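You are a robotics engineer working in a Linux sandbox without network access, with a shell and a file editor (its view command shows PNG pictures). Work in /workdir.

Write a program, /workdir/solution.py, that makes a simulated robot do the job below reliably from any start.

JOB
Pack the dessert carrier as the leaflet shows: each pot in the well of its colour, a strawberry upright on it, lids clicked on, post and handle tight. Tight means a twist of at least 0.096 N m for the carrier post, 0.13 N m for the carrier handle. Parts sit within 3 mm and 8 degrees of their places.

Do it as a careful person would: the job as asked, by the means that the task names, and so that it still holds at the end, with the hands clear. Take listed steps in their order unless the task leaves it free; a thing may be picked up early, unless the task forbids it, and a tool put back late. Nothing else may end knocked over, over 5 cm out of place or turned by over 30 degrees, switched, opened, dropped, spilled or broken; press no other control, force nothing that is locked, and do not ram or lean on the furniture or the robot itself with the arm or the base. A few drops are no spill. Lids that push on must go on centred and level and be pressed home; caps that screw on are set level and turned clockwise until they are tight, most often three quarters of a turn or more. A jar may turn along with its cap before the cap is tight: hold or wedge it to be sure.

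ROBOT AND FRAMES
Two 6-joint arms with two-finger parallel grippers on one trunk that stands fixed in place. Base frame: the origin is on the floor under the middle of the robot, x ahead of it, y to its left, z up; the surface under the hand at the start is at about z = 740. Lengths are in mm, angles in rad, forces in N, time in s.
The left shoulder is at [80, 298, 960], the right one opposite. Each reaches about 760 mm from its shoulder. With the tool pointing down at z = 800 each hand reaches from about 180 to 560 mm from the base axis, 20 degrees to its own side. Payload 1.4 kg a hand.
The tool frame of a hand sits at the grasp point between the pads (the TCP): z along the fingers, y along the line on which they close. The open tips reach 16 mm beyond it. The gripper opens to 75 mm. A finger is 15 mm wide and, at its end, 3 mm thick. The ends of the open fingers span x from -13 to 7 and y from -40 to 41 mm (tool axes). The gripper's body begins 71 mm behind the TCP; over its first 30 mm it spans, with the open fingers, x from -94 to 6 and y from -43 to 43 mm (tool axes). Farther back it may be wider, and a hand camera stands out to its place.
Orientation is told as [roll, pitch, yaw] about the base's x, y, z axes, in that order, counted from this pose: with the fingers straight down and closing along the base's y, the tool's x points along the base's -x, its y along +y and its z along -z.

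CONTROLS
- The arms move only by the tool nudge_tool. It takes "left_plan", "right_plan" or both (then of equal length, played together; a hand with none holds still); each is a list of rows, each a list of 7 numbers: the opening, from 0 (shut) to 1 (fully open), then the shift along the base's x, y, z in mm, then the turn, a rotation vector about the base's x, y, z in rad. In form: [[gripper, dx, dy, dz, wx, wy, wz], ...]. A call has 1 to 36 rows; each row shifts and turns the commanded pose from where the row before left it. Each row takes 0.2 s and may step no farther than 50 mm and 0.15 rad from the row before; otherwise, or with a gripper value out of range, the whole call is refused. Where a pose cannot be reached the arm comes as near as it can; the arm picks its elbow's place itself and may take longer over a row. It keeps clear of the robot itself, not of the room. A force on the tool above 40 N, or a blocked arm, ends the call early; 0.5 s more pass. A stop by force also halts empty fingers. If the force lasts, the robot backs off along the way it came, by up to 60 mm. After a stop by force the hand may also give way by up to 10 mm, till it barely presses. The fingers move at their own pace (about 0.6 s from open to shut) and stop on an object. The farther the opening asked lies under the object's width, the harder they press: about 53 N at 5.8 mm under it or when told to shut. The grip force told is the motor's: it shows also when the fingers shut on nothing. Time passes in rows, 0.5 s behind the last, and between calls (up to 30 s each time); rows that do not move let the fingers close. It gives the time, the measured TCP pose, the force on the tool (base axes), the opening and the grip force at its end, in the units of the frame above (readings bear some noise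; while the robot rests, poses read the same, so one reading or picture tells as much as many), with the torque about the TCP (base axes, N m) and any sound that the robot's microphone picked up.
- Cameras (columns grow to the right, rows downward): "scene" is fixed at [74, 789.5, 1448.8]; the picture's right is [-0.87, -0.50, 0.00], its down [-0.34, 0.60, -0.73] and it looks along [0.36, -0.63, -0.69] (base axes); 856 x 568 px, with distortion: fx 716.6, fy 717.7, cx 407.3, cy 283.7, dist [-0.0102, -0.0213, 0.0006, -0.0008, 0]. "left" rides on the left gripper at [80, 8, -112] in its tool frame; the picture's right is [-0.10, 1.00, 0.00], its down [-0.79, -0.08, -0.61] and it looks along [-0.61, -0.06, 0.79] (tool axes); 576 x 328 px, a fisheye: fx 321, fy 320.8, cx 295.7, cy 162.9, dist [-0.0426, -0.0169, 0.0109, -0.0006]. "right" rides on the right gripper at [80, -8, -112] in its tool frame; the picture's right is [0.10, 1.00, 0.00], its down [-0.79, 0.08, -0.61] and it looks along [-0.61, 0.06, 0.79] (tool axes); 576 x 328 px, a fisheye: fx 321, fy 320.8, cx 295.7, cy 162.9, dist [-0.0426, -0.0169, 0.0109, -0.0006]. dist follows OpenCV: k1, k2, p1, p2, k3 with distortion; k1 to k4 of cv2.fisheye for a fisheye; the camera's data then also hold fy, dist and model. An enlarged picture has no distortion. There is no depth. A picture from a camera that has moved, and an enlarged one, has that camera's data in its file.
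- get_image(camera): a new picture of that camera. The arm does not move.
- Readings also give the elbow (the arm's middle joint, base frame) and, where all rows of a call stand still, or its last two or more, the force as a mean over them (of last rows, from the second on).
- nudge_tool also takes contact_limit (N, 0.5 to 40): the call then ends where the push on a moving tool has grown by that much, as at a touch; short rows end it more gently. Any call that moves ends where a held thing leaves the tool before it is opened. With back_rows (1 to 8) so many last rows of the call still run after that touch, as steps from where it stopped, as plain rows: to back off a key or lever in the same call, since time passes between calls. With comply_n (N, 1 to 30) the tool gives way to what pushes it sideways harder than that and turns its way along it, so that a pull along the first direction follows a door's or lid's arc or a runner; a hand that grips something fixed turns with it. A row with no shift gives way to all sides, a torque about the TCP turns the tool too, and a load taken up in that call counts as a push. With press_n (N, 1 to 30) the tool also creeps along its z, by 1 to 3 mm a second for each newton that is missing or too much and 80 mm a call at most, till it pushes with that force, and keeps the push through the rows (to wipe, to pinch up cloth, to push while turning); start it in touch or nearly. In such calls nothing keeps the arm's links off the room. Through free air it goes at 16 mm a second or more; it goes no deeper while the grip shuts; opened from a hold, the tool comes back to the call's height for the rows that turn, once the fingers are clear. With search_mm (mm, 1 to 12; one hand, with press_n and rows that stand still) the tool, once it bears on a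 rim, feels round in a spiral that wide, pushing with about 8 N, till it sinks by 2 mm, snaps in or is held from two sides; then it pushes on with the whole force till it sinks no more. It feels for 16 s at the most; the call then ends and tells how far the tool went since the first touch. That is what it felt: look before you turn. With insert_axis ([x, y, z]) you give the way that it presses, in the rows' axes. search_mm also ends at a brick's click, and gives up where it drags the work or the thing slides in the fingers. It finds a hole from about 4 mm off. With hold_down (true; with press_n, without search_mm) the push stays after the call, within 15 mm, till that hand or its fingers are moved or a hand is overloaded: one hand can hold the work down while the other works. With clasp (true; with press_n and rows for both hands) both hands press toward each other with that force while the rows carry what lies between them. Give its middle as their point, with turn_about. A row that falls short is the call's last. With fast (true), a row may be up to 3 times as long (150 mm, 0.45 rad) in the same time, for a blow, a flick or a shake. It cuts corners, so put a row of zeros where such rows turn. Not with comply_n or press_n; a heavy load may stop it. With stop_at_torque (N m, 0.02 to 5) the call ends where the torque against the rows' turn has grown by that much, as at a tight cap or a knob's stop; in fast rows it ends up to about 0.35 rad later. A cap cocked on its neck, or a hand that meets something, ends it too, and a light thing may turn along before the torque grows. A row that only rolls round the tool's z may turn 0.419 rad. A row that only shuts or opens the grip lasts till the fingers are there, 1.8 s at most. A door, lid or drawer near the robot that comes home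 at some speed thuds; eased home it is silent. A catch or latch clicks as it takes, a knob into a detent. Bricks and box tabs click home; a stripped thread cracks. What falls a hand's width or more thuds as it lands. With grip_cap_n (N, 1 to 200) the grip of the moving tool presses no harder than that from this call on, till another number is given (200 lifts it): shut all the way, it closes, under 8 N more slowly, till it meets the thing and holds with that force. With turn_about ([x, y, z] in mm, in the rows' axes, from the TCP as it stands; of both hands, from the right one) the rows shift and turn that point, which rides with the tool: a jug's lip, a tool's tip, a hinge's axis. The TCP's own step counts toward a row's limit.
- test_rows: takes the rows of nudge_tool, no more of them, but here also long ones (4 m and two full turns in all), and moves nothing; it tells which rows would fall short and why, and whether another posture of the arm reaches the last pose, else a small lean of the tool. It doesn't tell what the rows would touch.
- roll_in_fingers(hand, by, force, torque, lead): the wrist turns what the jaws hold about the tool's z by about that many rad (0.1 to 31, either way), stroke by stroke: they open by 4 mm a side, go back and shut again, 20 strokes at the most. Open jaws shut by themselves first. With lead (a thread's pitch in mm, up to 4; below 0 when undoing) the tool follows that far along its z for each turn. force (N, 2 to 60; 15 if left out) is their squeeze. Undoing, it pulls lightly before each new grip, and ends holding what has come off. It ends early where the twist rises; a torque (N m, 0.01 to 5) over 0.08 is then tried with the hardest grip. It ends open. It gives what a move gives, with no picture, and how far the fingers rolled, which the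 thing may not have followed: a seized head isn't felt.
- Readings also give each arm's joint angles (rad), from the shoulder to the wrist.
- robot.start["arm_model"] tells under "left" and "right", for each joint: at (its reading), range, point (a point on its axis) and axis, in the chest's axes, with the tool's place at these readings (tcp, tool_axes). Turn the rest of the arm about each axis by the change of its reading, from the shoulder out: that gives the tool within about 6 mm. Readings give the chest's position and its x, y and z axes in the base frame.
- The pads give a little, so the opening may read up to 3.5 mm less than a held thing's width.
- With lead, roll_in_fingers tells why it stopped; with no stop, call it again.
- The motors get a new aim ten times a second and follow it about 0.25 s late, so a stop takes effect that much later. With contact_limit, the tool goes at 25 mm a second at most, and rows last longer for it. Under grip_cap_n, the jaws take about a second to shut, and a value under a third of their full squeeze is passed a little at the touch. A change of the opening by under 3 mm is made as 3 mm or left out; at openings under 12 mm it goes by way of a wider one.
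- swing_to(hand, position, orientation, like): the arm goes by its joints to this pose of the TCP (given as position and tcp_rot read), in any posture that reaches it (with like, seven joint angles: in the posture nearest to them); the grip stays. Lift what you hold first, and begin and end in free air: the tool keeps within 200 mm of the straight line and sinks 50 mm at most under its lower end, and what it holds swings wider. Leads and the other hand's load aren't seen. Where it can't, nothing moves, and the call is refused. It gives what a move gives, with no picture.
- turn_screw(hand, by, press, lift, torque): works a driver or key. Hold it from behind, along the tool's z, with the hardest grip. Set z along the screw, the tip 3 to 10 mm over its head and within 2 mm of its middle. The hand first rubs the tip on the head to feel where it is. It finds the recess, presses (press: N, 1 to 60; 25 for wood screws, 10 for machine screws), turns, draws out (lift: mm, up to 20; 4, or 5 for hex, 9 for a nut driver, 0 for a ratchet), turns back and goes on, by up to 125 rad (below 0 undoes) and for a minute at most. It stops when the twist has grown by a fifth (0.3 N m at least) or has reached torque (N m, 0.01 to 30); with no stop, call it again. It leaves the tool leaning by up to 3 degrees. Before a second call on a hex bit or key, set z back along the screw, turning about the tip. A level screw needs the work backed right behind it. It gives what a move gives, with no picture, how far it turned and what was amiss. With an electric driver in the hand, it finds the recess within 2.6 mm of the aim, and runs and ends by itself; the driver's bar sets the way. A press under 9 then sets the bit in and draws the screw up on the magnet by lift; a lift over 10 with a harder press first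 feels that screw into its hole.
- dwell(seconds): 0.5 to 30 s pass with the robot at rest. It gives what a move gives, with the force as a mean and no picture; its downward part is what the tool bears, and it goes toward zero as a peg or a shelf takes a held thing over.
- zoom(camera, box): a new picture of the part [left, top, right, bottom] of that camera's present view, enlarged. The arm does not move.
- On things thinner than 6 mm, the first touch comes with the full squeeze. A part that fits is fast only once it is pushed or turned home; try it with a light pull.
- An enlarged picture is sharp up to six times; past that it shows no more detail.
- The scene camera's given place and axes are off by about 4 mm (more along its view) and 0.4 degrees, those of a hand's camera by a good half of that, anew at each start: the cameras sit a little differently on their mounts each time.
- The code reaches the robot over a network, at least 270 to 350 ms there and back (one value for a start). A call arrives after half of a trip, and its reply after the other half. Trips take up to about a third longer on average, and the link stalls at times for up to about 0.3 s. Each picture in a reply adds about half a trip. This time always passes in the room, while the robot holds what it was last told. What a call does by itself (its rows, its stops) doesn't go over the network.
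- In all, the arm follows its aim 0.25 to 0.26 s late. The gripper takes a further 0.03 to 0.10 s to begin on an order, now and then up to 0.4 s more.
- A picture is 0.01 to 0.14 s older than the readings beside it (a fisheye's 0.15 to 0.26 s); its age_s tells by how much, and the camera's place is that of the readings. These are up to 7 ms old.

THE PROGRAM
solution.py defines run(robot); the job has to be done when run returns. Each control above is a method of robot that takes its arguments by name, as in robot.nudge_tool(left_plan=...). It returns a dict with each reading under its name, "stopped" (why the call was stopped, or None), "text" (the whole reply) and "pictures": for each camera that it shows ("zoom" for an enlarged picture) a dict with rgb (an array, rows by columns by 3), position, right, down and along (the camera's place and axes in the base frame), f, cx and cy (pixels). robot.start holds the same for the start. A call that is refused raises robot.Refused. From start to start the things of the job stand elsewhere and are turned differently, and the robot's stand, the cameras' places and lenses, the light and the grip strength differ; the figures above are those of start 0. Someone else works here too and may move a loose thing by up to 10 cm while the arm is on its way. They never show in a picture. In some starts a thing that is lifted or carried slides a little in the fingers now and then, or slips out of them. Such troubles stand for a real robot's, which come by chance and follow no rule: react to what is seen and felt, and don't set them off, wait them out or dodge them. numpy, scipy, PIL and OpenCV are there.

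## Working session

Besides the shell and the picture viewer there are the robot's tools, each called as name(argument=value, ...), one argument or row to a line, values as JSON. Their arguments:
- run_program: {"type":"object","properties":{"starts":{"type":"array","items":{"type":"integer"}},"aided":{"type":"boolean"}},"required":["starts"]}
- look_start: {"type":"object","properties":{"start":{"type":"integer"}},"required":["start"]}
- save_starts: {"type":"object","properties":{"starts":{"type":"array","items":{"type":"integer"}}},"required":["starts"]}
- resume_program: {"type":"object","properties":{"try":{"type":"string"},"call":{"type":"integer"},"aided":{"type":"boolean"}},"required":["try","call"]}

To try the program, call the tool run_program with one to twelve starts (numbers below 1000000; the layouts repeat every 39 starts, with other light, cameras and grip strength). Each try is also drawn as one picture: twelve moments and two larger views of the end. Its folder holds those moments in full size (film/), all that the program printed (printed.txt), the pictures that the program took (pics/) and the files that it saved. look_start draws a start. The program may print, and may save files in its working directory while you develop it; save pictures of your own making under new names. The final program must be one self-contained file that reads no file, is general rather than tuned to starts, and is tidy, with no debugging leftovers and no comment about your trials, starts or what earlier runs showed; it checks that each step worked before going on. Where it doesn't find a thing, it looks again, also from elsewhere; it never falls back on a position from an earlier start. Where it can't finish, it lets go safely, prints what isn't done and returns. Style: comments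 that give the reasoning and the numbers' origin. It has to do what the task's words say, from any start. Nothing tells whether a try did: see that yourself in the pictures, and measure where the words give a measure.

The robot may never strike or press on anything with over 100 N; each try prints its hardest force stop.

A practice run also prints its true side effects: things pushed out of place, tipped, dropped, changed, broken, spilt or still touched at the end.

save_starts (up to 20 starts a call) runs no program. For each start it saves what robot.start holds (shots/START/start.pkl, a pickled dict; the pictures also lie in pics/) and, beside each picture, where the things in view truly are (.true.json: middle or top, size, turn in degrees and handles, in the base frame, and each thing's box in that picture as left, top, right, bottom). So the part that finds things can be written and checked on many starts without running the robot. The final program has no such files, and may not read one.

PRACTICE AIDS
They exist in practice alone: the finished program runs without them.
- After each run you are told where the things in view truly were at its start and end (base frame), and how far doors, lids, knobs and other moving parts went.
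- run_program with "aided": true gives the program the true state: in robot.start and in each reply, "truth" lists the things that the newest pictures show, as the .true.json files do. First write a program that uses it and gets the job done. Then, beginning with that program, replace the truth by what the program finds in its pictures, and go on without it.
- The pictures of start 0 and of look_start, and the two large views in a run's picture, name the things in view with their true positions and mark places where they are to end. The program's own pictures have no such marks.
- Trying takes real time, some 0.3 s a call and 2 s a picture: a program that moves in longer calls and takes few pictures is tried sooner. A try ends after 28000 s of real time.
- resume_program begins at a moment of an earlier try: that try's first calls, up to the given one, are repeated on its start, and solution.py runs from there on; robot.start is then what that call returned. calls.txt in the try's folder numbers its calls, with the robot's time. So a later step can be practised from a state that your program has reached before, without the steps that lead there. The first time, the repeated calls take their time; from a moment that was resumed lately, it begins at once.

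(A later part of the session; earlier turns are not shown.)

```bash
cd /workdir && ls && wc -l src/*.py && cat src/f_hands.py
```

```text
T.pkl
__pycache__
an1.py
an2.py
berryC.npy
berry_model.pkl
col1.py
dev.py
dv.py
e1.py
e2.py
ed.py
edges.pkl
ex1.py
ex10.py
ex11.py
ex12.py
ex2.py
ex3.py
ex4.py
ex5.py
ex6.py
ex7.py
ex8.py
ex9.py
fit0.py
hull.pkl
kin.py
lay.py
layouts.py
lg.sh
log_tail.py
m1.py
m2.py
m3.py
mk.sh
modes.py
o1.txt
o2.txt
p1.py
p2.py
p3.py
p4.py
pics
plot.py
runs
seg.sh
shots
solution.py
src
src_bak14
src_bak15
src_bak16
src_bak17
src_bak18
src_bak19
src_bak20
src_bak21
start0
t1.py
t2.py
t_a.py
t_b1.py
t_b10.py
t_b11.py
t_b2.py
t_b3.py
t_b4.py
t_b5.py
t_b6.py
t_b7.py
t_b8.py
t_b9.py
t_bb.py
t_bc.py
t_bd.py
t_be.py
t_board.py
t_bp.py
t_bp2.py
t_c1.py
t_c10.py
t_c11.py
t_c12.py
t_c2.py
t_c3.py
t_c4.py
t_c5.py
t_c6.py
t_c7.py
t_c8.py
t_c9.py
t_cal.py
t_cls.py
t_cmp.py
t_det.py
t_drift.py
t_drift2.py
t_drift3.py
t_fall.py
t_fall2.py
t_far.py
t_fing.py
t_fing2.py
t_fing3.py
t_fing4.py
t_fit.py
t_g.py
t_gl.py
t_h.py
t_h2.py
t_h3.py
t_h4.py
t_hand.py
t_held.py
t_hv.py
t_hv2.py
t_k.py
t_keys.py
t_l2.py
t_lay.py
t_lid.py
t_lid2.py
t_meet.py
t_mr.py
t_n.py
t_near.py
t_p3.py
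t_pl.py
t_pl2.py
t_play.py
t_play2.py
t_po.py
t_post.py
t_post2.py
t_prep.py
t_prep2.py
t_prep3.py
t_prof.py
t_rec.py
t_self.py
t_shape.py
t_site.py
t_sl.py
t_sl2.py
t_slip.py
t_stiff.py
t_stop.py
t_survey.py
t_tip.py
t_top.py
t_v.py
t_x.py
tools_sheet.py
tr.py
v
    86 src/a_geom.py
   288 src/b_vision.py
   396 src/c_arm.py
   219 src/d_things.py
   375 src/e_world.py
   660 src/f_hands.py
   345 src/g_job.py
    74 src/h_run.py
  2443 total
# ------------------------------------------------------------------ handling

LEANS = np.array([-0.33, -0.18, 0.0, 0.13, 0.26, 0.4, 0.55, 0.7, 0.8, 0.89, 0.96, 1.08])
LEAN_COSTS = 8 * (LEANS - 0.26) ** 2  # a slight lean gives the best view and the most room behind the fingers
YAWS = np.linspace(0, 2 * np.pi, 36, endpoint=False)


class Grip(NamedTuple):
    """How a kind of thing is held, in mm and N."""
    low: float      # the finger tips' height over its underside
    depth: float    # the tool's z at which its axis crosses the pads
    width: float
    opening: float  # of the fingers on their way to it
    force: float
    yaws: tuple = tuple(YAWS)
    aside: float = 0.0  # from its axis to the pads, away from the camera


GRIPS = {BASE: Grip(18.5, 10, 8, 30, 200), POST: Grip(70, 3, 18, 44, 40), PACK: Grip(51, 4, 54, 75, 30),
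         **dict.fromkeys(POTS.values(), Grip(32, 4, 54, 75, 20)), BERRY: Grip(6.5, 10, 27, 39, 1),
         LID: Grip(14, 8, 49.6, 70, 1), DISC: Grip(6, 9, 32, 56, 40),
         HANDLE: Grip(27, 7, 20, 42, 40, (0, np.pi)), LAID_HANDLE: Grip(3, 8, 18.5, 38, 40, (0, np.pi), 26)}
# A lying handle can also be moved, though not passed on, by its bar's other end or by its stem:
# (aside, yaw, and the least and greatest lean at which the fingers clear the rest of it).
SPARE_HOLDS = [(-29, 0, 0.4, 2), (-29, np.pi, 0.4, 2), (-25, np.pi / 2, 0.5, 2), (28, -np.pi / 2, -1, 0.85)]
# Under the lowest cap the fingers shut slowly enough not to dent fruit, and stop at anything from 0.5 to 5.5 N.
# Under 2 N a thing swivels between them, and over 4.6 N a lid is too oval for its pot.
SQUEEZES = {BERRY: (1.9, np.inf), LID: (1.9, 4.6)}
# Where to try next when a part does not go into its hole: each try covers about 1.3 mm round itself.
PECKS = [np.zeros(3)] + [radius * heading((k + radius / 4) * np.pi / 3) for radius in (2.0, 3.8) for k in range(6)]
HAND_LENGTH = WRIST + TCP_FROM_WRIST[2]
LOOK_BACK = 70.0  # from this far back along the fingers the camera sees all of a thing and what is round it
# Lookouts (azimuth, reach, lean, turn) that cover an arm's half of the table, and others for a second look.
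# The first shows the slab's corner, and the last what lies close to the slab.
LOOKOUTS = [(0.0, 190, 0, 1.3), (0.75, 200), (0.4, 330, 0.22), (-0.15, 340, 0.22), (-0.05, 190), (-0.75, 250), (-0.3, 210, 0, -1.1)]
OTHER_LOOKOUTS = [(0.3, 200, 0, -1.5), (1.2, 260), (0.9, 380, 0.2, -1.0), (0.1, 400, 0.2, 1.0),
                  (-0.2, 400, 0.2, -1.0), (-0.7, 400, 0.25), (-0.9, 330, 0.1, 1.2)]
BLOCKED = 100.0  # a cost that rules a pose out
TOUCH = 2.0  # N; enough to overcome the joints' uneven friction, and far under the 7 N that dents fruit


def grasp(grip, yaw, lean):
    """The tool's pose in the frame of an upright thing."""
    axes = hand_axes(yaw, lean)
    tips = finger(0, 1)[0] @ axes.T
    return pose(-axes @ [2.0, 0, grip.depth] * [1, 1, 0] + UP * (grip.low - tips[:, 2].min()) + grip.aside * heading(yaw), axes)


def grasps(grip, yaws):
    return np.array([[grasp(grip, yaw, lean) for yaw in yaws] for lean in LEANS])


def holds(kind):
    """The ways to take a thing from the table, by lean and yaw, and a cost that rules some of them out."""
    shapes = grasps(GRIPS[kind], GRIPS[kind].yaws)
    barred = np.zeros(shapes.shape[:2])
    for aside, yaw, least, most in SPARE_HOLDS * (kind is LAID_HANDLE):
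        shapes = np.hstack([shapes, grasps(GRIPS[kind]._replace(aside=aside), [yaw])])
        barred = np.c_[barred, BLOCKED * ((LEANS < least) | (LEANS > most))]
    return shapes, barred


@functools.cache
def tilted(kind, degrees):
    """The kind of a thing whose top has tipped toward +x; its frame is level, and under the place to grip it."""
    fall = FALLS[kind]
    lying = pose(axes=rot([0, np.radians(degrees), 0])) @ pose(-UP * fall.middle)
    points = np.vstack([body.points for body in placed(kind.bodies if kind is BERRY else kind.solids, lying)])
    middle, symmetric = -points[:, 2].min(), degrees == 180
    lying = shifted(lying, UP * middle)
    fallen = Kind(kind.name, 1, norm(points[:, :2]).max(), np.ptp(points[:, 2]), placed(fall.bodies, lying), [],
                  placed(kind.solids, lying), None if symmetric else 2 * np.pi, stacked=kind is POST)
    fallen.upright, fallen.lying, PROOF[fallen] = kind, lying, (0, 0.4, 14)
    if kind is BERRY:
        fallen.bodies, *fallen.looks = (placed(bodies, lying) for bodies in (kind.bodies, *kind.looks))
    GRIPS[fallen] = Grip(max(middle - 8.5, 2.5), 8, fall.width, min(fall.width + 16 + 5 * (fall.width > 50), OPEN), GRIPS[kind].force,
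                         tuple(YAWS) if symmetric else (0, np.pi))
    return fallen


def righted(kind, hold):
    """How nearly upright a fallen thing can be put down, turned about the jaws' line: a cost, its kind then and its hold."""
    fall, points = FALLS[kind.upright], hand_points(GRIPS[kind].width + 9)
    if not kind.period:
        hold = hold @ upright(0, 0, 0, yaw_of(inv(hold)))
    for cost, degrees in [(tilt / 10, tilt) for tilt in range(0, fall.rights + 1, 5)] + [(20, fall.rests[0][0])]:
        goal = tilted(kind.upright, degrees)
        tool = goal.lying @ inv(kind.lying) @ inv(hold)
        if apply(tool, points)[:, 2].min() > 1.3 and -0.85 < np.arctan2(-tool[2, 0], -tool[2, 2]) < 1.1:
            return cost, goal, inv(tool)
    return 25, kind, hold


def righting_costs(kind):
    return np.array([[righted(kind, inv(shape))[0] for shape in row] for row in holds(kind)[0]])


def backed(tool, distance):
    return tool @ pose((0, 0, -distance))


def raised(tools, height):
    return pose(UP * height) @ tools


def load_points(kind, hold):
    return apply(hold, np.vstack([body.points[::4] for body in kind.solids]))


class Hands(World):
    """Planning, and moving things from place to place."""

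    def rate(self, arm, tools, opening, columns, way):
        """The cost of working at each of some poses; way(tools) lists the poses on the way there."""
        path = np.stack([tools, *way(tools)], -3)
        q = arm.solve(path)
        room = arm.room(q).min(-1)
        cost, fine = np.full(room.shape, BLOCKED), room > 0
        if fine.any():
            clear = self.clearance(arm, q[fine], hand_points(opening), columns).min(-1)
            cost[fine] = (np.where(clear > 2.5, (np.maximum(16 - clear, 0) / 7) ** 2, BLOCKED)
                          + (np.maximum(0.3 - room[fine], 0) / 0.25) ** 2 + 0.15 * q[fine][:, 0, ROLL] ** 2
                          + (np.maximum(0.9 - q[fine][:, 0, ELBOW], 0) / 0.1) ** 2)  # a stretched arm is hard to steer
        return cost

    def hovering(self, arm, tools):
        """Where to look from before a grasp: further back, leaning no more than 0.55, the camera in front of the slab."""
        excess = np.maximum(np.arcsin(-tools[..., 2, 0]) - 0.55, 0)
        hover = backed(tools, LOOK_BACK + HAND_LENGTH)
        hover[..., :3, :3] = hover[..., :3, :3] @ turns(1, excess)
        hover = backed(hover, -HAND_LENGTH)
        hover[..., 2, 3] += HAND_LENGTH * excess
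        hover[..., 0, 3] += np.maximum(SLAB_FRONT + 11 - (hover @ arm.mount)[..., 0, 3], 0)
        return hover

    def rate_pick(self, arm, thing, tools, more=(), gone=()):
        """The cost of picking a thing up at each of some poses, with more columns in the way and some things gone."""
        hover, columns = self.hovering(arm, tools), self.columns([thing, *self.stacked(thing.frame), *gone]) + list(more)
        costs = self.rate(arm, tools, GRIPS[thing.kind].opening, columns,
                          lambda t: [backed(t, 24), backed(t, 50), hover, raised(t, 35)])
        cameras = hover @ arm.mount
        _, down, along = np.einsum("...ji,...j->i...", cameras[..., :3, :3], thing.middle() - cameras[..., :3, 3])
        return costs + 0.02 * abs(hover - backed(tools, LOOK_BACK))[..., 0, 3] + BLOCKED * (down / along < -0.42)

    def rate_put(self, arm, kind, target, tools, entry):
        return self.rate(arm, tools, GRIPS[kind].width + 9, self.columns(self.stacked(target)),
                         lambda t: [backed(t, 25), backed(t, 50), raised(t, entry / 2), raised(t, entry + 14)])

    @staticmethod
    def bulk(arm):
        """Points on the hand and on what it holds."""
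        points = hand_points(max(arm.opening, arm.width))
        return np.vstack([points, load_points(arm.held.kind, arm.held.hold)]) if arm.held else points

    def roomy(self, arm, tool, clear):
        q = arm.solve(tool)
        return arm.room(q) > 0 and self.clearance(arm, q, self.bulk(arm), self.columns([arm.held])) > clear

    def travel(self, arm, goal, speed=46.0):
        """Go to a pose, rising on the way as far as it takes to stay clear of everything."""
        start, points, columns, best = arm.tool(), self.bulk(arm), self.columns([arm.held]), None
        # On a long way it keeps above all the loose parts, whether the map has them or not.
        drop = -min((points @ end[2, :3]).min() for end in (start, goal))
        least = (TABLE + PACK.height + 20 + drop) * (norm(gap(goal, start)[:2]) > 60)
        for height in np.unique(np.maximum((0, 830, 865, 900, 940, 980, 1020), least)):
            up, over = arm.above(start, height), arm.above(goal, height)
            legs = [arm.line(start, up), arm.sweep(arm.solve(up), arm.solve(over)), arm.line(over, goal)]
            clear = self.clearance(arm, np.vstack(legs), points, columns)
            gone = np.r_[0, np.cumsum(norm(np.diff(arm.tool(np.vstack(legs))[:, :3, 3], axis=0)))]
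            # Close quarters at either end can't be helped; away from the ends the hand needs 26 mm.
            short = (np.minimum(26, np.minimum(clear[0] + 0.12 * gone, clear[-1] + 0.12 * (gone[-1] - gone))) - clear).max()
            if best is None or short < best[0] - 1:
                best = short, legs
            if short < 3:
                break
        say("travel", arm.name, height, round(best[0], 1), goal[:3, 3])  # DEV
        arm.parked = False
        if not arm.glide(*best[1], speed=speed):
            raise Trouble(f"the {arm.name} arm did not get to its goal")

    def lookout(self, arm, azimuth, reach, lean=0.0, turn=0.0):
        """A pose high over the table; azimuth and turn count outward from straight ahead."""
        return pose(arm.root * [1, 1, 0] + reach * heading(-arm.side * azimuth) + 1020 * UP,
                    hand_axes(-arm.side * (azimuth + turn), lean))

    def park(self, *arms):
        for arm in arms:
            if not arm.parked:
                self.travel(arm, self.lookout(arm, 0.5, 220))
                arm.parked = True

    def use(self, arm):
        self.park(*(other for other in self.arms if other is not arm))

    # -- finding things

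    def scan(self, arm, places):
        self.use(arm)
        views = []
        for place in places:
            self.travel(arm, self.lookout(arm, *place))
            views.append(arm.look())
        return views

    def survey(self):
        """Look the table over, calibrate cameras and arms on the base, and map the things."""
        for arm in self.arms:
            arm.opening = OPEN
        views = []
        for arm in self.arms:
            views += self.scan(arm, LOOKOUTS)
            arm.calibrate_mount(views[-len(LOOKOUTS):][2:5])
        self.calibrate_on(views)
        for arm in self.arms:
            if not self.base:
                views += self.scan(arm, OTHER_LOOKOUTS)
                self.calibrate_on(views[-len(OTHER_LOOKOUTS):])
        if not self.base:
            raise Trouble("the carrier base is not to be seen")
        for arm in self.arms:
            self.use(arm)
            for turn, height, lean in ((-1.1, 1050, 0.3), (0, 1020, 0.25), (1.1, 1050, 0.3), (0, 1080, 0.0)):
                goal = self.eyeing(arm, self.base.frame[:3, 3], turn, height, lean)
                if goal is not None:
                    self.travel(arm, goal)
                    views.append(arm.look())
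                    self.calibrate_on(views[-1:])
        for view in views[0], views[len(LOOKOUTS)]:
            self.sight_slab(view)
        self.base.frame = calibrate(self.arms, self.base.frame)
        for view in views:
            view.frame = view.arm.tool(view.q) @ view.arm.mount
            self.note_bare(view)
        for view in views:
            keep("survey", view)  # DEV
            self.observe(view)
        self.map_scenery()
        say("world", [(t.kind.name[:4], *map(int, t.frame[:3, 3]), t.trust) for t in self.sighted], self.base.frame[:2, 3])  # DEV

    @staticmethod
    def sight_slab(view):
        """The base alone leaves the map up to 2 cm adrift; the slab's corners, whose places are known, anchor it."""
        view.frame = view.arm.tool(view.q) @ view.arm.mount
        corner = pose((SLAB_FRONT, -view.arm.side * SLAB_END, 830))
        fit = Fit(lambda x: [(view, inv(view.frame) @ nudged(corner, x) @ inv(corner), [SLAB], [])],
                  [20, 20, 10, 0.02, 0.02, 0.03], (24, 12, 6, 3, 2))
        say("slab", round(fit.support, 2), fit.count, fit.x * DEG)  # DEV
        if fit.count > 50:
            note_sighting(view, nudged(corner, fit.x), fit.cover, corner)

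    def eyeing(self, arm, point, turn, height, lean):
        """A pose with the camera at a height and a point in clear view; None if there is none within reach."""
        azimuth = np.arctan2(*(point - arm.root)[1::-1])
        for more in np.arange(0, 0.8, 0.1):
            axes = hand_axes(azimuth + turn * (1 - more), lean + more)
< truncated lines 422-550 >
...fit.support, 2), fit.count, gap(fit.frame, before) * DEG, fits.index(fit) // len(thing.kind.looks))  # DEV
        keep("held " + thing.kind.name, view, fit.frame, fit.seen, before)  # DEV
        if fit.support > 0.4:
            thing.hold = fit.frame
        return norm(gap(thing.hold, before)[:3])

    # -- taking and putting

    def take(self, arm, thing, shape):
        """Take hold of a thing at the tool pose `shape` in its frame; False if it is not where it was thought."""
        self.use(arm)
        arm.opening, planned = GRIPS[thing.kind].opening, thing.frame
        self.travel(arm, self.hovering(arm, planned @ shape))
        view = arm.look()
        keep("hover " + thing.kind.name, view, thing.frame)  # DEV
        if thing in self.sighted:
            self.observe(view)
            if thing.view is not view:
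                fit = self.sight(view, thing, (6, 1.5, 0.005, 0.1))
                say("unspotted", round(fit.support, 2), fit.count)  # DEV
                if not proven(thing.kind, fit, 0.8):  # less proof is needed where it was seen before
                    self.forget(thing)
                    return False
                thing.latest = fit.frame
            thing.frame = thing.latest
        else:
            self.sight_base(view, None if thing.kind is HANDLE else thing)  # over the disc there is little else to go by
        say("hover", thing.kind.name, gap(thing.frame, planned) * DEG)  # DEV
        way = arm.solve(np.array([backed(thing.frame @ shape, back) for back in (0, 24, 50)]))
        if (norm(gap(thing.frame, planned)[:2]) > 12 or norm(gap(thing.frame, planned)[3:]) > 0.25
                or self.clearance(arm, way, self.bulk(arm), self.columns([thing, *self.stacked(thing.frame)])).min() < 0):
            return False
        if not self.reach_for(arm, thing, shape, (3, 0.6 if thing in self.packed and thing.kind is BERRY else 2, 0.005, 0.03)):
            self.move(arm, self.hovering(arm, thing.frame @ shape), 20)
            return False
        if thing in self.sighted:
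            self.note_lifted(thing)
            self.forget(thing)
        thing.inspected = False
        return True

    def reach_for(self, arm, thing, shape, spread, screens=()):
        """Close in on a thing, look again from just in front of it, and shut the fingers."""
        self.move(arm, backed(thing.frame @ shape, 24), 20)
        view, grip = arm.look(), GRIPS[thing.kind]
        fit = self.sight(view, thing, spread, screens)
        keep("near " + thing.kind.name, view, fit.frame, fit.seen)  # DEV
        say("near", round(fit.support, 2), fit.count, fit.x * DEG)  # DEV
        eye, rim = view.frame[:3, 3], apply(thing.frame, lathe([(thing.kind.radius, 0)]))
        hidden = eye[0] < SLAB_FRONT and SLAB.covers(eye, rim).any()
        if fit.support > 0.35 and not hidden:
            thing.frame = fit.frame
        elif not hidden and (eye - thing.middle())[2] > 0.35 * norm(eye - thing.middle()):  # a grazing view proves nothing
            return False
        if grip.opening - grip.width < 18:
            arm.settle(backed(thing.frame @ shape, 18), within=1.5, tilt=0.03, height=4)
        self.move(arm, thing.frame @ shape, 12)
        miss = arm.settle(thing.frame @ shape, within=1.5, tilt=0.03, height=1.2)
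        say("miss", miss * DEG) if norm(miss[:3]) > 3 else 0  # DEV
        if norm(miss[:3]) > 0.2 * thing.kind.height:
            return False
        if arm.q[ELBOW] > 0.8:  # a stretched arm would spring back
            arm.rest()
        self.pinch(arm, thing.kind)
        thing.hold = inv(arm.tool()) @ thing.frame
        off = apply(thing.hold, UP * (grip.low + 5))[1]
        say("grip", thing.kind.name, arm.width, arm.squeeze, round(off, 1), miss * DEG)  # DEV
        if not -7 < arm.width - grip.width < 4:
            arm.grip(grip.opening)
            return False
        thing.hold[1, 3] -= off  # the pads have centred it
        arm.held = thing
        return True

    @staticmethod
    def pinch(arm, kind):
        """Shut the fingers on a thing; where they stop depends on where they set out, so a poor squeeze is tried anew."""
        grip, (least, most) = GRIPS[kind], SQUEEZES.get(kind.upright, (0, np.inf))
        arm.grip(0, grip.force)
        for wider in (9.0, 9.9, 10.8, 9.45):
            say("pinch", arm.width, arm.squeeze) if kind.upright in SQUEEZES else 0  # DEV
            if least <= arm.squeeze <= most or arm.width < grip.width - 7:
                break
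            arm.grip(grip.width + wider)
            arm.grip(0, grip.force)

    def move(self, arm, goal, speed):
        if not arm.glide(arm.line(arm.tool(), goal), speed=speed):
            raise Trouble(f"the {arm.name} arm did not get to its goal")

    def lift(self, arm, height=35):
        self.move(arm, raised(arm.tool(), height), 12)
        self.check_hold(arm)

    @staticmethod
    def still_holds(arm):
        if arm.squeeze < 0.6:  # under the lowest cap the fingers don't close any further by themselves
            arm.grip(0, 3)
        return arm.width > GRIPS[arm.held.kind].width - 7

    def check_hold(self, arm):
        if not self.still_holds(arm):
            raise Trouble(f"the {arm.held.kind.name} slipped out")

    @staticmethod
    def put_poses(thing, target, yaws=YAWS):
        return np.array([target @ upright(0, 0, 0, yaw) @ inv(thing.hold) for yaw in yaws])

    @staticmethod
    def height_over(arm, target):
        return (arm.tool() @ arm.held.hold)[2, 3] - target[2, 3]

    def lower(self, arm, target, entry=0.0, within=2.0):
        """Set the held thing down at a pose; `entry` mm above it, it has to find a hole to within so many mm."""
        thing, place = arm.held, target[:3, 3]
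        for tried, offset in enumerate(PECKS):
            if not tried or self.sight_held(arm.look()) > 2:
                self.move(arm, raised(target @ inv(thing.hold), entry + 6), 14)
            point = thing.hold[:3, 3]
            arm.aim(point, place + offset + UP * entry, within)
            if not arm.dip(point, place[2] + max(entry - 6, -0.5), TOUCH):
                raise Trouble(f"the {thing.kind.name} met something on its way down")
            say("dip", offset[:2], gap(arm.tool() @ arm.held.hold, target) * DEG, arm.force)  # DEV
            # Hanging on the rim it reads up to 2.5 mm lower than it is, as the fingers and the links give.
            if not entry or self.height_over(arm, target) < entry - 3.8:
                break
            arm.dip(point, place[2] + entry + 6)
        else:
            raise Trouble(f"the {thing.kind.name} does not go into its place")
        if entry > 6:
            heights = np.linspace(self.height_over(arm, target), -0.5, int(entry / 6) + 3)[1:]
            path = np.array([arm.sunk(point, place + UP * height) for height in heights])
            if not arm.follow(path, False, arm.push(path[-1], TOUCH, point)):
                raise Trouble(f"the {thing.kind.name} met something on its way down")
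            say("lower", gap(arm.tool() @ arm.held.hold, target) * DEG, arm.force)  # DEV
        self.check_hold(arm)

    def let_go(self, arm, back=50):
        thing, arm.held = arm.held, None
        thing.frame = arm.tool() @ thing.hold
        arm.rest()
        arm.grip(33 if thing.kind is BERRY else min(arm.width + 12, OPEN))  # any wider, the fingers would jam in a pot
        self.move(arm, backed(arm.tool(), back), 16)
        return thing

    def free_places(self, radius, avoid=()):
        """Grid points where the table is bare and nothing stands within a radius."""
        free = cv2.distanceTransform(self.table_top().astype(np.uint8), cv2.DIST_L2, 5) * GRID_STEP > radius + 6
        for one in self.columns() + list(avoid):
            free &= beside(GRID, one) > radius + 24
        return GRID[free]

    def free_place(self, arm, towards, avoid):
        """The best pose on the table for the held thing: easy for this arm to put it in, and for another to take it from."""
        thing = arm.held
        places = self.free_places(thing.kind.radius, avoid)
        own, other = (norm(places - one.root[:2]) for one in (arm, towards))
        costs = (abs(other - 380) + 2 * np.maximum(own - 480, 0) + 0.2 * norm(places - arm.tool()[:2, 3])) / 100
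        shapes, best = grasps(GRIPS[thing.kind], GRIPS[thing.kind].yaws[::1 + 2 * (not thing.kind.period)]), (BLOCKED, None)
        uses = LEAN_COSTS[:, None] / 4
        if thing.kind.lying[2, 2] < 0.5 and thing.kind.period:  # it is yet to be stood up
            uses = uses + righting_costs(thing.kind)
        for tried in range(60):
            if not len(places) or best[0] < costs.min() + 1.5 + 0.2 * tried:
                break
            target = upright(*places[costs.argmin()])
            rates = self.rate_put(arm, thing.kind, target, self.put_poses(thing, target), 10)
            for k in np.argsort(rates)[:9 if thing.kind.period else 1]:
                frame = target @ upright(0, 0, 0, YAWS[k])
                if costs.min() + rates[k] < best[0]:
                    again = (self.rate_pick(towards, thing, frame @ shapes, avoid) + uses).min()
                    best = min(best, (costs.min() + rates[k] + again, frame), key=lambda one: one[0])
            far = norm(places - target[:2, 3]) > 35
            places, costs = places[far], costs[far]
        say("place", thing.kind.name, round(best[0], 1), tried, best[1] is not None and best[1][:2, 3])  # DEV
        if best[1] is None:
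            raise Trouble(f"there is no room to put the {thing.kind.name} down")
        return best[1]

    def put_down(self, arm, towards=None, avoid=()):
        """Set the held thing on a free part of the table, within easy reach of an arm."""
        self.use(arm)
        thing, frame = arm.held, self.free_place(arm, towards or arm, avoid)
        self.travel(arm, raised(frame @ inv(thing.hold), 22))
        self.check_hold(arm)
        self.sight_held(arm.look())
        self.lower(arm, frame)
        self.let_go(arm)
        thing.frame, thing.trust, thing.doubt = upright(*thing.frame[:2, 3], yaw=yaw_of(thing.frame)), 2.5, 3
        self.sighted.append(thing)

    def empty_hands(self, but=None):
        """Put down what the hands hold, except a thing of one kind; gives the arm that holds that."""
        for arm in self.arms:
            if arm.held and arm.held.kind is not but:
                self.put_down(arm)
        return next((arm for arm in self.arms if arm.held), None)

    def choose(self, costs, shapes, thing):
        """The arm and the grasp that cost least; costs go by arm, lean and yaw."""
        k, lean, yaw = np.unravel_index(costs.argmin(), costs.shape)
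        say("plan", thing.kind.name, thing.frame[:3, 3], round(costs.min(), 1), k, LEANS[lean], yaw)  # DEV
        if costs.min() >= BLOCKED:
            raise OutOfReach(f"the {thing.kind.name} is out of reach")
        return self.arms[k], shapes[lean, yaw]

    def fetch(self, kind, uses=0.0, chosen=None):
        """Pick up a thing of a kind, or the chosen one; uses[arm, lean, yaw] is the cost of the work that it is wanted for.

        What can't be picked up in a way that does for the work is first put down in a better place.
        """
        self.empty_hands()
        shapes, barred = holds(kind)
        direct = uses + np.array([LEAN_COSTS[:, None] + barred for _ in self.arms])
        staged = direct.min() + 4 + LEAN_COSTS[:, None] / 8 + barred
        for _ in range(12):
            things = [one for one in self.sighted + self.packed if one is chosen] if chosen else self.search(kind)
            if not things:
                break
            picks = np.array([[self.rate_pick(arm, one, one.frame @ self.over_rim(one, shapes)) for arm in self.arms] for one in things])
            best = (picks + np.minimum(direct, staged)).min((1, 2, 3)).argmin()
            thing, pick = things[best], picks[best]
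            if kind is BERRY and not (chosen or thing.inspected):  # from any one side, a tipped berry may pass for upright
                self.recover(thing)
            elif (pick + barred).min() >= BLOCKED and not chosen:
                self.make_room(thing)
            else:
                at_once = (pick + direct).min() <= (pick + staged).min()
                arm, shape = self.choose(pick + (direct if at_once else staged), self.over_rim(thing, shapes), thing)
                if self.take(arm, thing, shape):
                    self.packed = [one for one in self.packed if one is not thing]
                    self.lift(arm)
                    if at_once:
                        return arm
                    self.put_down(arm, self.arms[direct.min((1, 2)).argmin()])
                elif kind in FALLS and thing not in self.sighted + self.packed:
                    self.recover(thing)
        raise Trouble(f"the {kind.name} could not be picked up")

    def over_rim(self, thing, shapes):
        """The grasps for a thing; round a berry on a pot, the open fingers have to stay above the rim."""
        return raised(shapes, 3.0 * bool(thing.kind.upright is BERRY and self.stacked(thing.frame)))

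    def recover(self, thing):
        """See how a thing lies, and if it has fallen, stand it up: in stages, where the hand can't turn it so far at once."""
        kind = thing.kind.upright
        for _ in range(6):
            if not self.inspect(thing) or thing.kind is kind:
                return
            shapes = self.over_rim(thing, holds(thing.kind)[0])
            picks = np.array([self.rate_pick(arm, thing, thing.frame @ shapes) for arm in self.arms])
            if picks.min() >= BLOCKED:
                self.make_room(thing)
                continue
            arm, shape = self.choose(picks + LEAN_COSTS[:, None] / 4 + righting_costs(thing.kind), shapes, thing)
            if self.take(arm, thing, shape):
                self.lift(arm, 50)
                self.sight_held(arm.look())
                cost, thing.kind, thing.hold = righted(thing.kind, thing.hold)
                say("righted", cost, thing.kind.lying[:3, 2])  # DEV
                self.put_down(arm)
                if cost < 20:
                    thing.kind = kind
                    return
        raise Trouble(f"the fallen {kind.name} could not be stood up")

    def light_things(self):
        return self.loose(PACK, *POTS.values(), BERRY, LID)

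    def make_room(self, thing):
        """Set the nearest neighbour of a thing aside; if there is none, the sighting itself is likely false."""
        apart = {one: norm((one.frame - thing.frame)[:2, 3]) for one in self.light_things() if one.kind is not thing.kind}
        other = min(apart, key=apart.get, default=None)
        if other is None or apart[other] > 150:
            self.dismiss(thing)
        else:
            self.put_down(self.fetch(other.kind, chosen=other), avoid=[column(Body(lathe([(130, 0)], thing.frame[:3, 3])))])
```

```bash
cd /workdir && sed -n 232,372p src/f_hands.py
```

```text
            view.frame = view.arm.tool(view.q) @ view.arm.mount
            self.note_bare(view)
        for view in views:
            keep("survey", view)  # DEV
            self.observe(view)
        self.map_scenery()
        say("world", [(t.kind.name[:4], *map(int, t.frame[:3, 3]), t.trust) for t in self.sighted], self.base.frame[:2, 3])  # DEV

    @staticmethod
    def sight_slab(view):
        """The base alone leaves the map up to 2 cm adrift; the slab's corners, whose places are known, anchor it."""
        view.frame = view.arm.tool(view.q) @ view.arm.mount
        corner = pose((SLAB_FRONT, -view.arm.side * SLAB_END, 830))
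        fit = Fit(lambda x: [(view, inv(view.frame) @ nudged(corner, x) @ inv(corner), [SLAB], [])],
                  [20, 20, 10, 0.02, 0.02, 0.03], (24, 12, 6, 3, 2))
        say("slab", round(fit.support, 2), fit.count, fit.x * DEG)  # DEV
        if fit.count > 50:
            note_sighting(view, nudged(corner, fit.x), fit.cover, corner)

    def eyeing(self, arm, point, turn, height, lean):
        """A pose with the camera at a height and a point in clear view; None if there is none within reach."""
        azimuth = np.arctan2(*(point - arm.root)[1::-1])
        for more in np.arange(0, 0.8, 0.1):
            axes = hand_axes(azimuth + turn * (1 - more), lean + more)
            ray = axes @ [-0.35, 0, 1]  # passes between the picture's edge and the finger tips
            tool = pose(point + ray * (height - point[2]) / ray[2] - axes @ arm.mount[:3, 3], axes)
            if self.roomy(arm, tool, 25) and tool[2, 3] > 880:
                return tool
        return None

    def calibrate_on(self, views):
        """Find the base in some views, by its colours or where it is thought to be, and refit the arms to it."""
        for view in views:
            guesses = [frame for _, frame in BASE.spot(view, 0.4)] + ([self.base.frame] if self.base else [])
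            fits = [locate(view, BASE, guess, (20, 20, 0.15, 0.15), (12, 8, 5, 3, 2)) for guess in guesses]
            fit = max((fit for fit in fits if fit.support > 0.5 and fit.count > 100), key=lambda fit: fit.score, default=None)
            say("cal", view.arm.name, fit and (round(fit.support, 2), fit.count, fit.x * DEG))  # DEV
            if fit:
                self.base = self.base or Thing(BASE, upright(*fit.frame[:2, 3], yaw=yaw_of(fit.frame)), 0)
                frame = aligned(fit.frame, self.base.frame, BASE.period)
                note_sighting(view, frame, fit.cover)
                self.note_wells(view, frame)
        if self.base:
            self.base.frame = calibrate(self.arms, self.base.frame)

    def look_for(self, kinds, number):
        """Until so many things of some kinds are known, look round, then for fallen ones, and then from elsewhere."""
        def missing():
            return len(self.loose(*kinds)) < number

        for places in (LOOKOUTS, OTHER_LOOKOUTS):
            views = []
            for arm, place in itertools.product(sorted(self.arms, key=lambda one: one.parked), places):
                if missing():
                    views += self.scan(arm, [place])
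                    self.observe(views[-1])
            if missing() and kinds[0] in FALLS:
                for point in self.strays(kinds[0], views):
                    if missing():
                        self.recover(Thing(kinds[0], pose(point - UP * kinds[0].height / 2), 0))

    def search(self, *kinds):
        """The things of some kinds on the table; there has to be one."""
        self.look_for(kinds, 1)
        if not self.loose(*kinds):
            raise Trouble(f"no {kinds[0].name} is to be seen")
        return self.loose(*kinds)

    def take_stock(self):
        """Look for all that the map lacks, since it may be in the way."""
        for kind in KINDS:
            self.look_for([kind], self.wanted(kind))

    def inspect(self, thing):
        """Look at a thing from three sides, and map it however it lies; False if it is not about."""
        kind, point = thing.kind.upright, thing.middle()
        self.empty_hands()
        self.sighted = [one for one in self.sighted
                        if one.kind.upright is not kind or norm((one.middle() - point)[:2]) > FALLS[kind].patch + 12]
        goals = {}
        for arm in sorted(self.arms, key=lambda one: norm((point - one.root)[:2])):
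            arm.opening = OPEN
            goals[arm] = [goal for turn in (-1.2, 0, 1.2) if (goal := self.eyeing(arm, point, turn, 1010, 0.3)) is not None]
        arm, views = max(goals, key=lambda one: min(len(goals[one]), 2)), []
        self.use(arm)
        for goal in goals[arm]:
            self.travel(arm, goal)
            views.append(arm.look())
            keep("inspect " + kind.name, views[-1], point)  # DEV
        for place in [one for one in self.strays(kind, views) if norm((one - point)[:2]) < 115][:2] if len(views) > 1 else []:
            found = self.fit_any_way(kind, views, place)
            if found:
                thing.kind, thing.frame, thing.doubt, thing.trust, thing.inspected = *found, 3, 2.5, True
                self.sighted.append(thing)
                return True
        self.dismiss(thing)
        return False

    def fit_base(self, view, unsure=None):
        """Fit the base, with all that is surely packed on it, to a view."""
        parts, to_camera, guess = [], inv(view.frame), self.base.frame
        for thing in [self.base] + [thing for thing in self.packed if thing is not unsure and thing.kind is not BERRY]:
            # Whatever stands on the base and overlaps it in the picture is in front of it.
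            point = thing.middle() if thing is not self.base else 2 * guess[:3, 3] - view.frame[:3, 3]
            screens = self.screens(view, point, 1.5 * thing.kind.radius, [thing, self.base])
            parts.append((inv(guess) @ thing.frame, thing.kind.bodies, placed(screens, inv(thing.frame)) + thing.kind.own_screens))
        fit = Fit(lambda x: [(view, to_camera @ nudged(guess, x) @ seat, *rest) for seat, *rest in parts],
                  [4, 4, 3, 0.008, 0.008, 0.03])
        fit.frame, fit.good = nudged(guess, fit.x), fit.support > 0.4 and fit.count >= 30
        say("base", round(fit.support, 2), fit.count, fit.x * DEG, np.sqrt(np.diag(fit.cover)) * DEG)  # DEV
        keep("base", view, fit.frame, [(t.kind.name, t.seat) for t in self.packed], view.arm.held and (view.arm.held.kind.name, view.arm.held.hold), fit.seen)  # DEV
        return fit

    def sight_base(self, view, unsure=None):
        """The base's pose as this very view has it, so that the arm's errors cancel in what is aimed at it."""
        fit = self.fit_base(view, unsure)
        if not fit.good:
            raise Trouble("the carrier base is not where it was")
        self.base.latest = fit.frame
        self.move_base(upright(*fit.frame[:2, 3], yaw=yaw_of(fit.frame)))
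        self.note_wells(view, fit.frame)
        return fit.frame

    def resurvey(self):
        """Look the table over anew; the base too may have been moved."""
        views = [view for arm in self.arms for view in self.scan(arm, LOOKOUTS)]
        before, fits, self.blanks = self.base.frame, [], []
        for view in views:
            for frame in [before] + [frame for _, frame in BASE.spot(view, 0.3)[:1]]:
                self.move_base(aligned(frame, before, BASE.period))
                fits.append(self.fit_base(view))
        best = max(fits, key=lambda fit: fit.good * fit.count * fit.support)
        self.move_base(upright(*best.frame[:2, 3], yaw=yaw_of(best.frame)) if best.good else before)
        for view in views:
            self.observe(view)
        self.take_stock()

    @staticmethod
    def sight_held(view):
        """Measure how the thing sits in the hand: the pads centre it, but it may slide down or tip between them.
```

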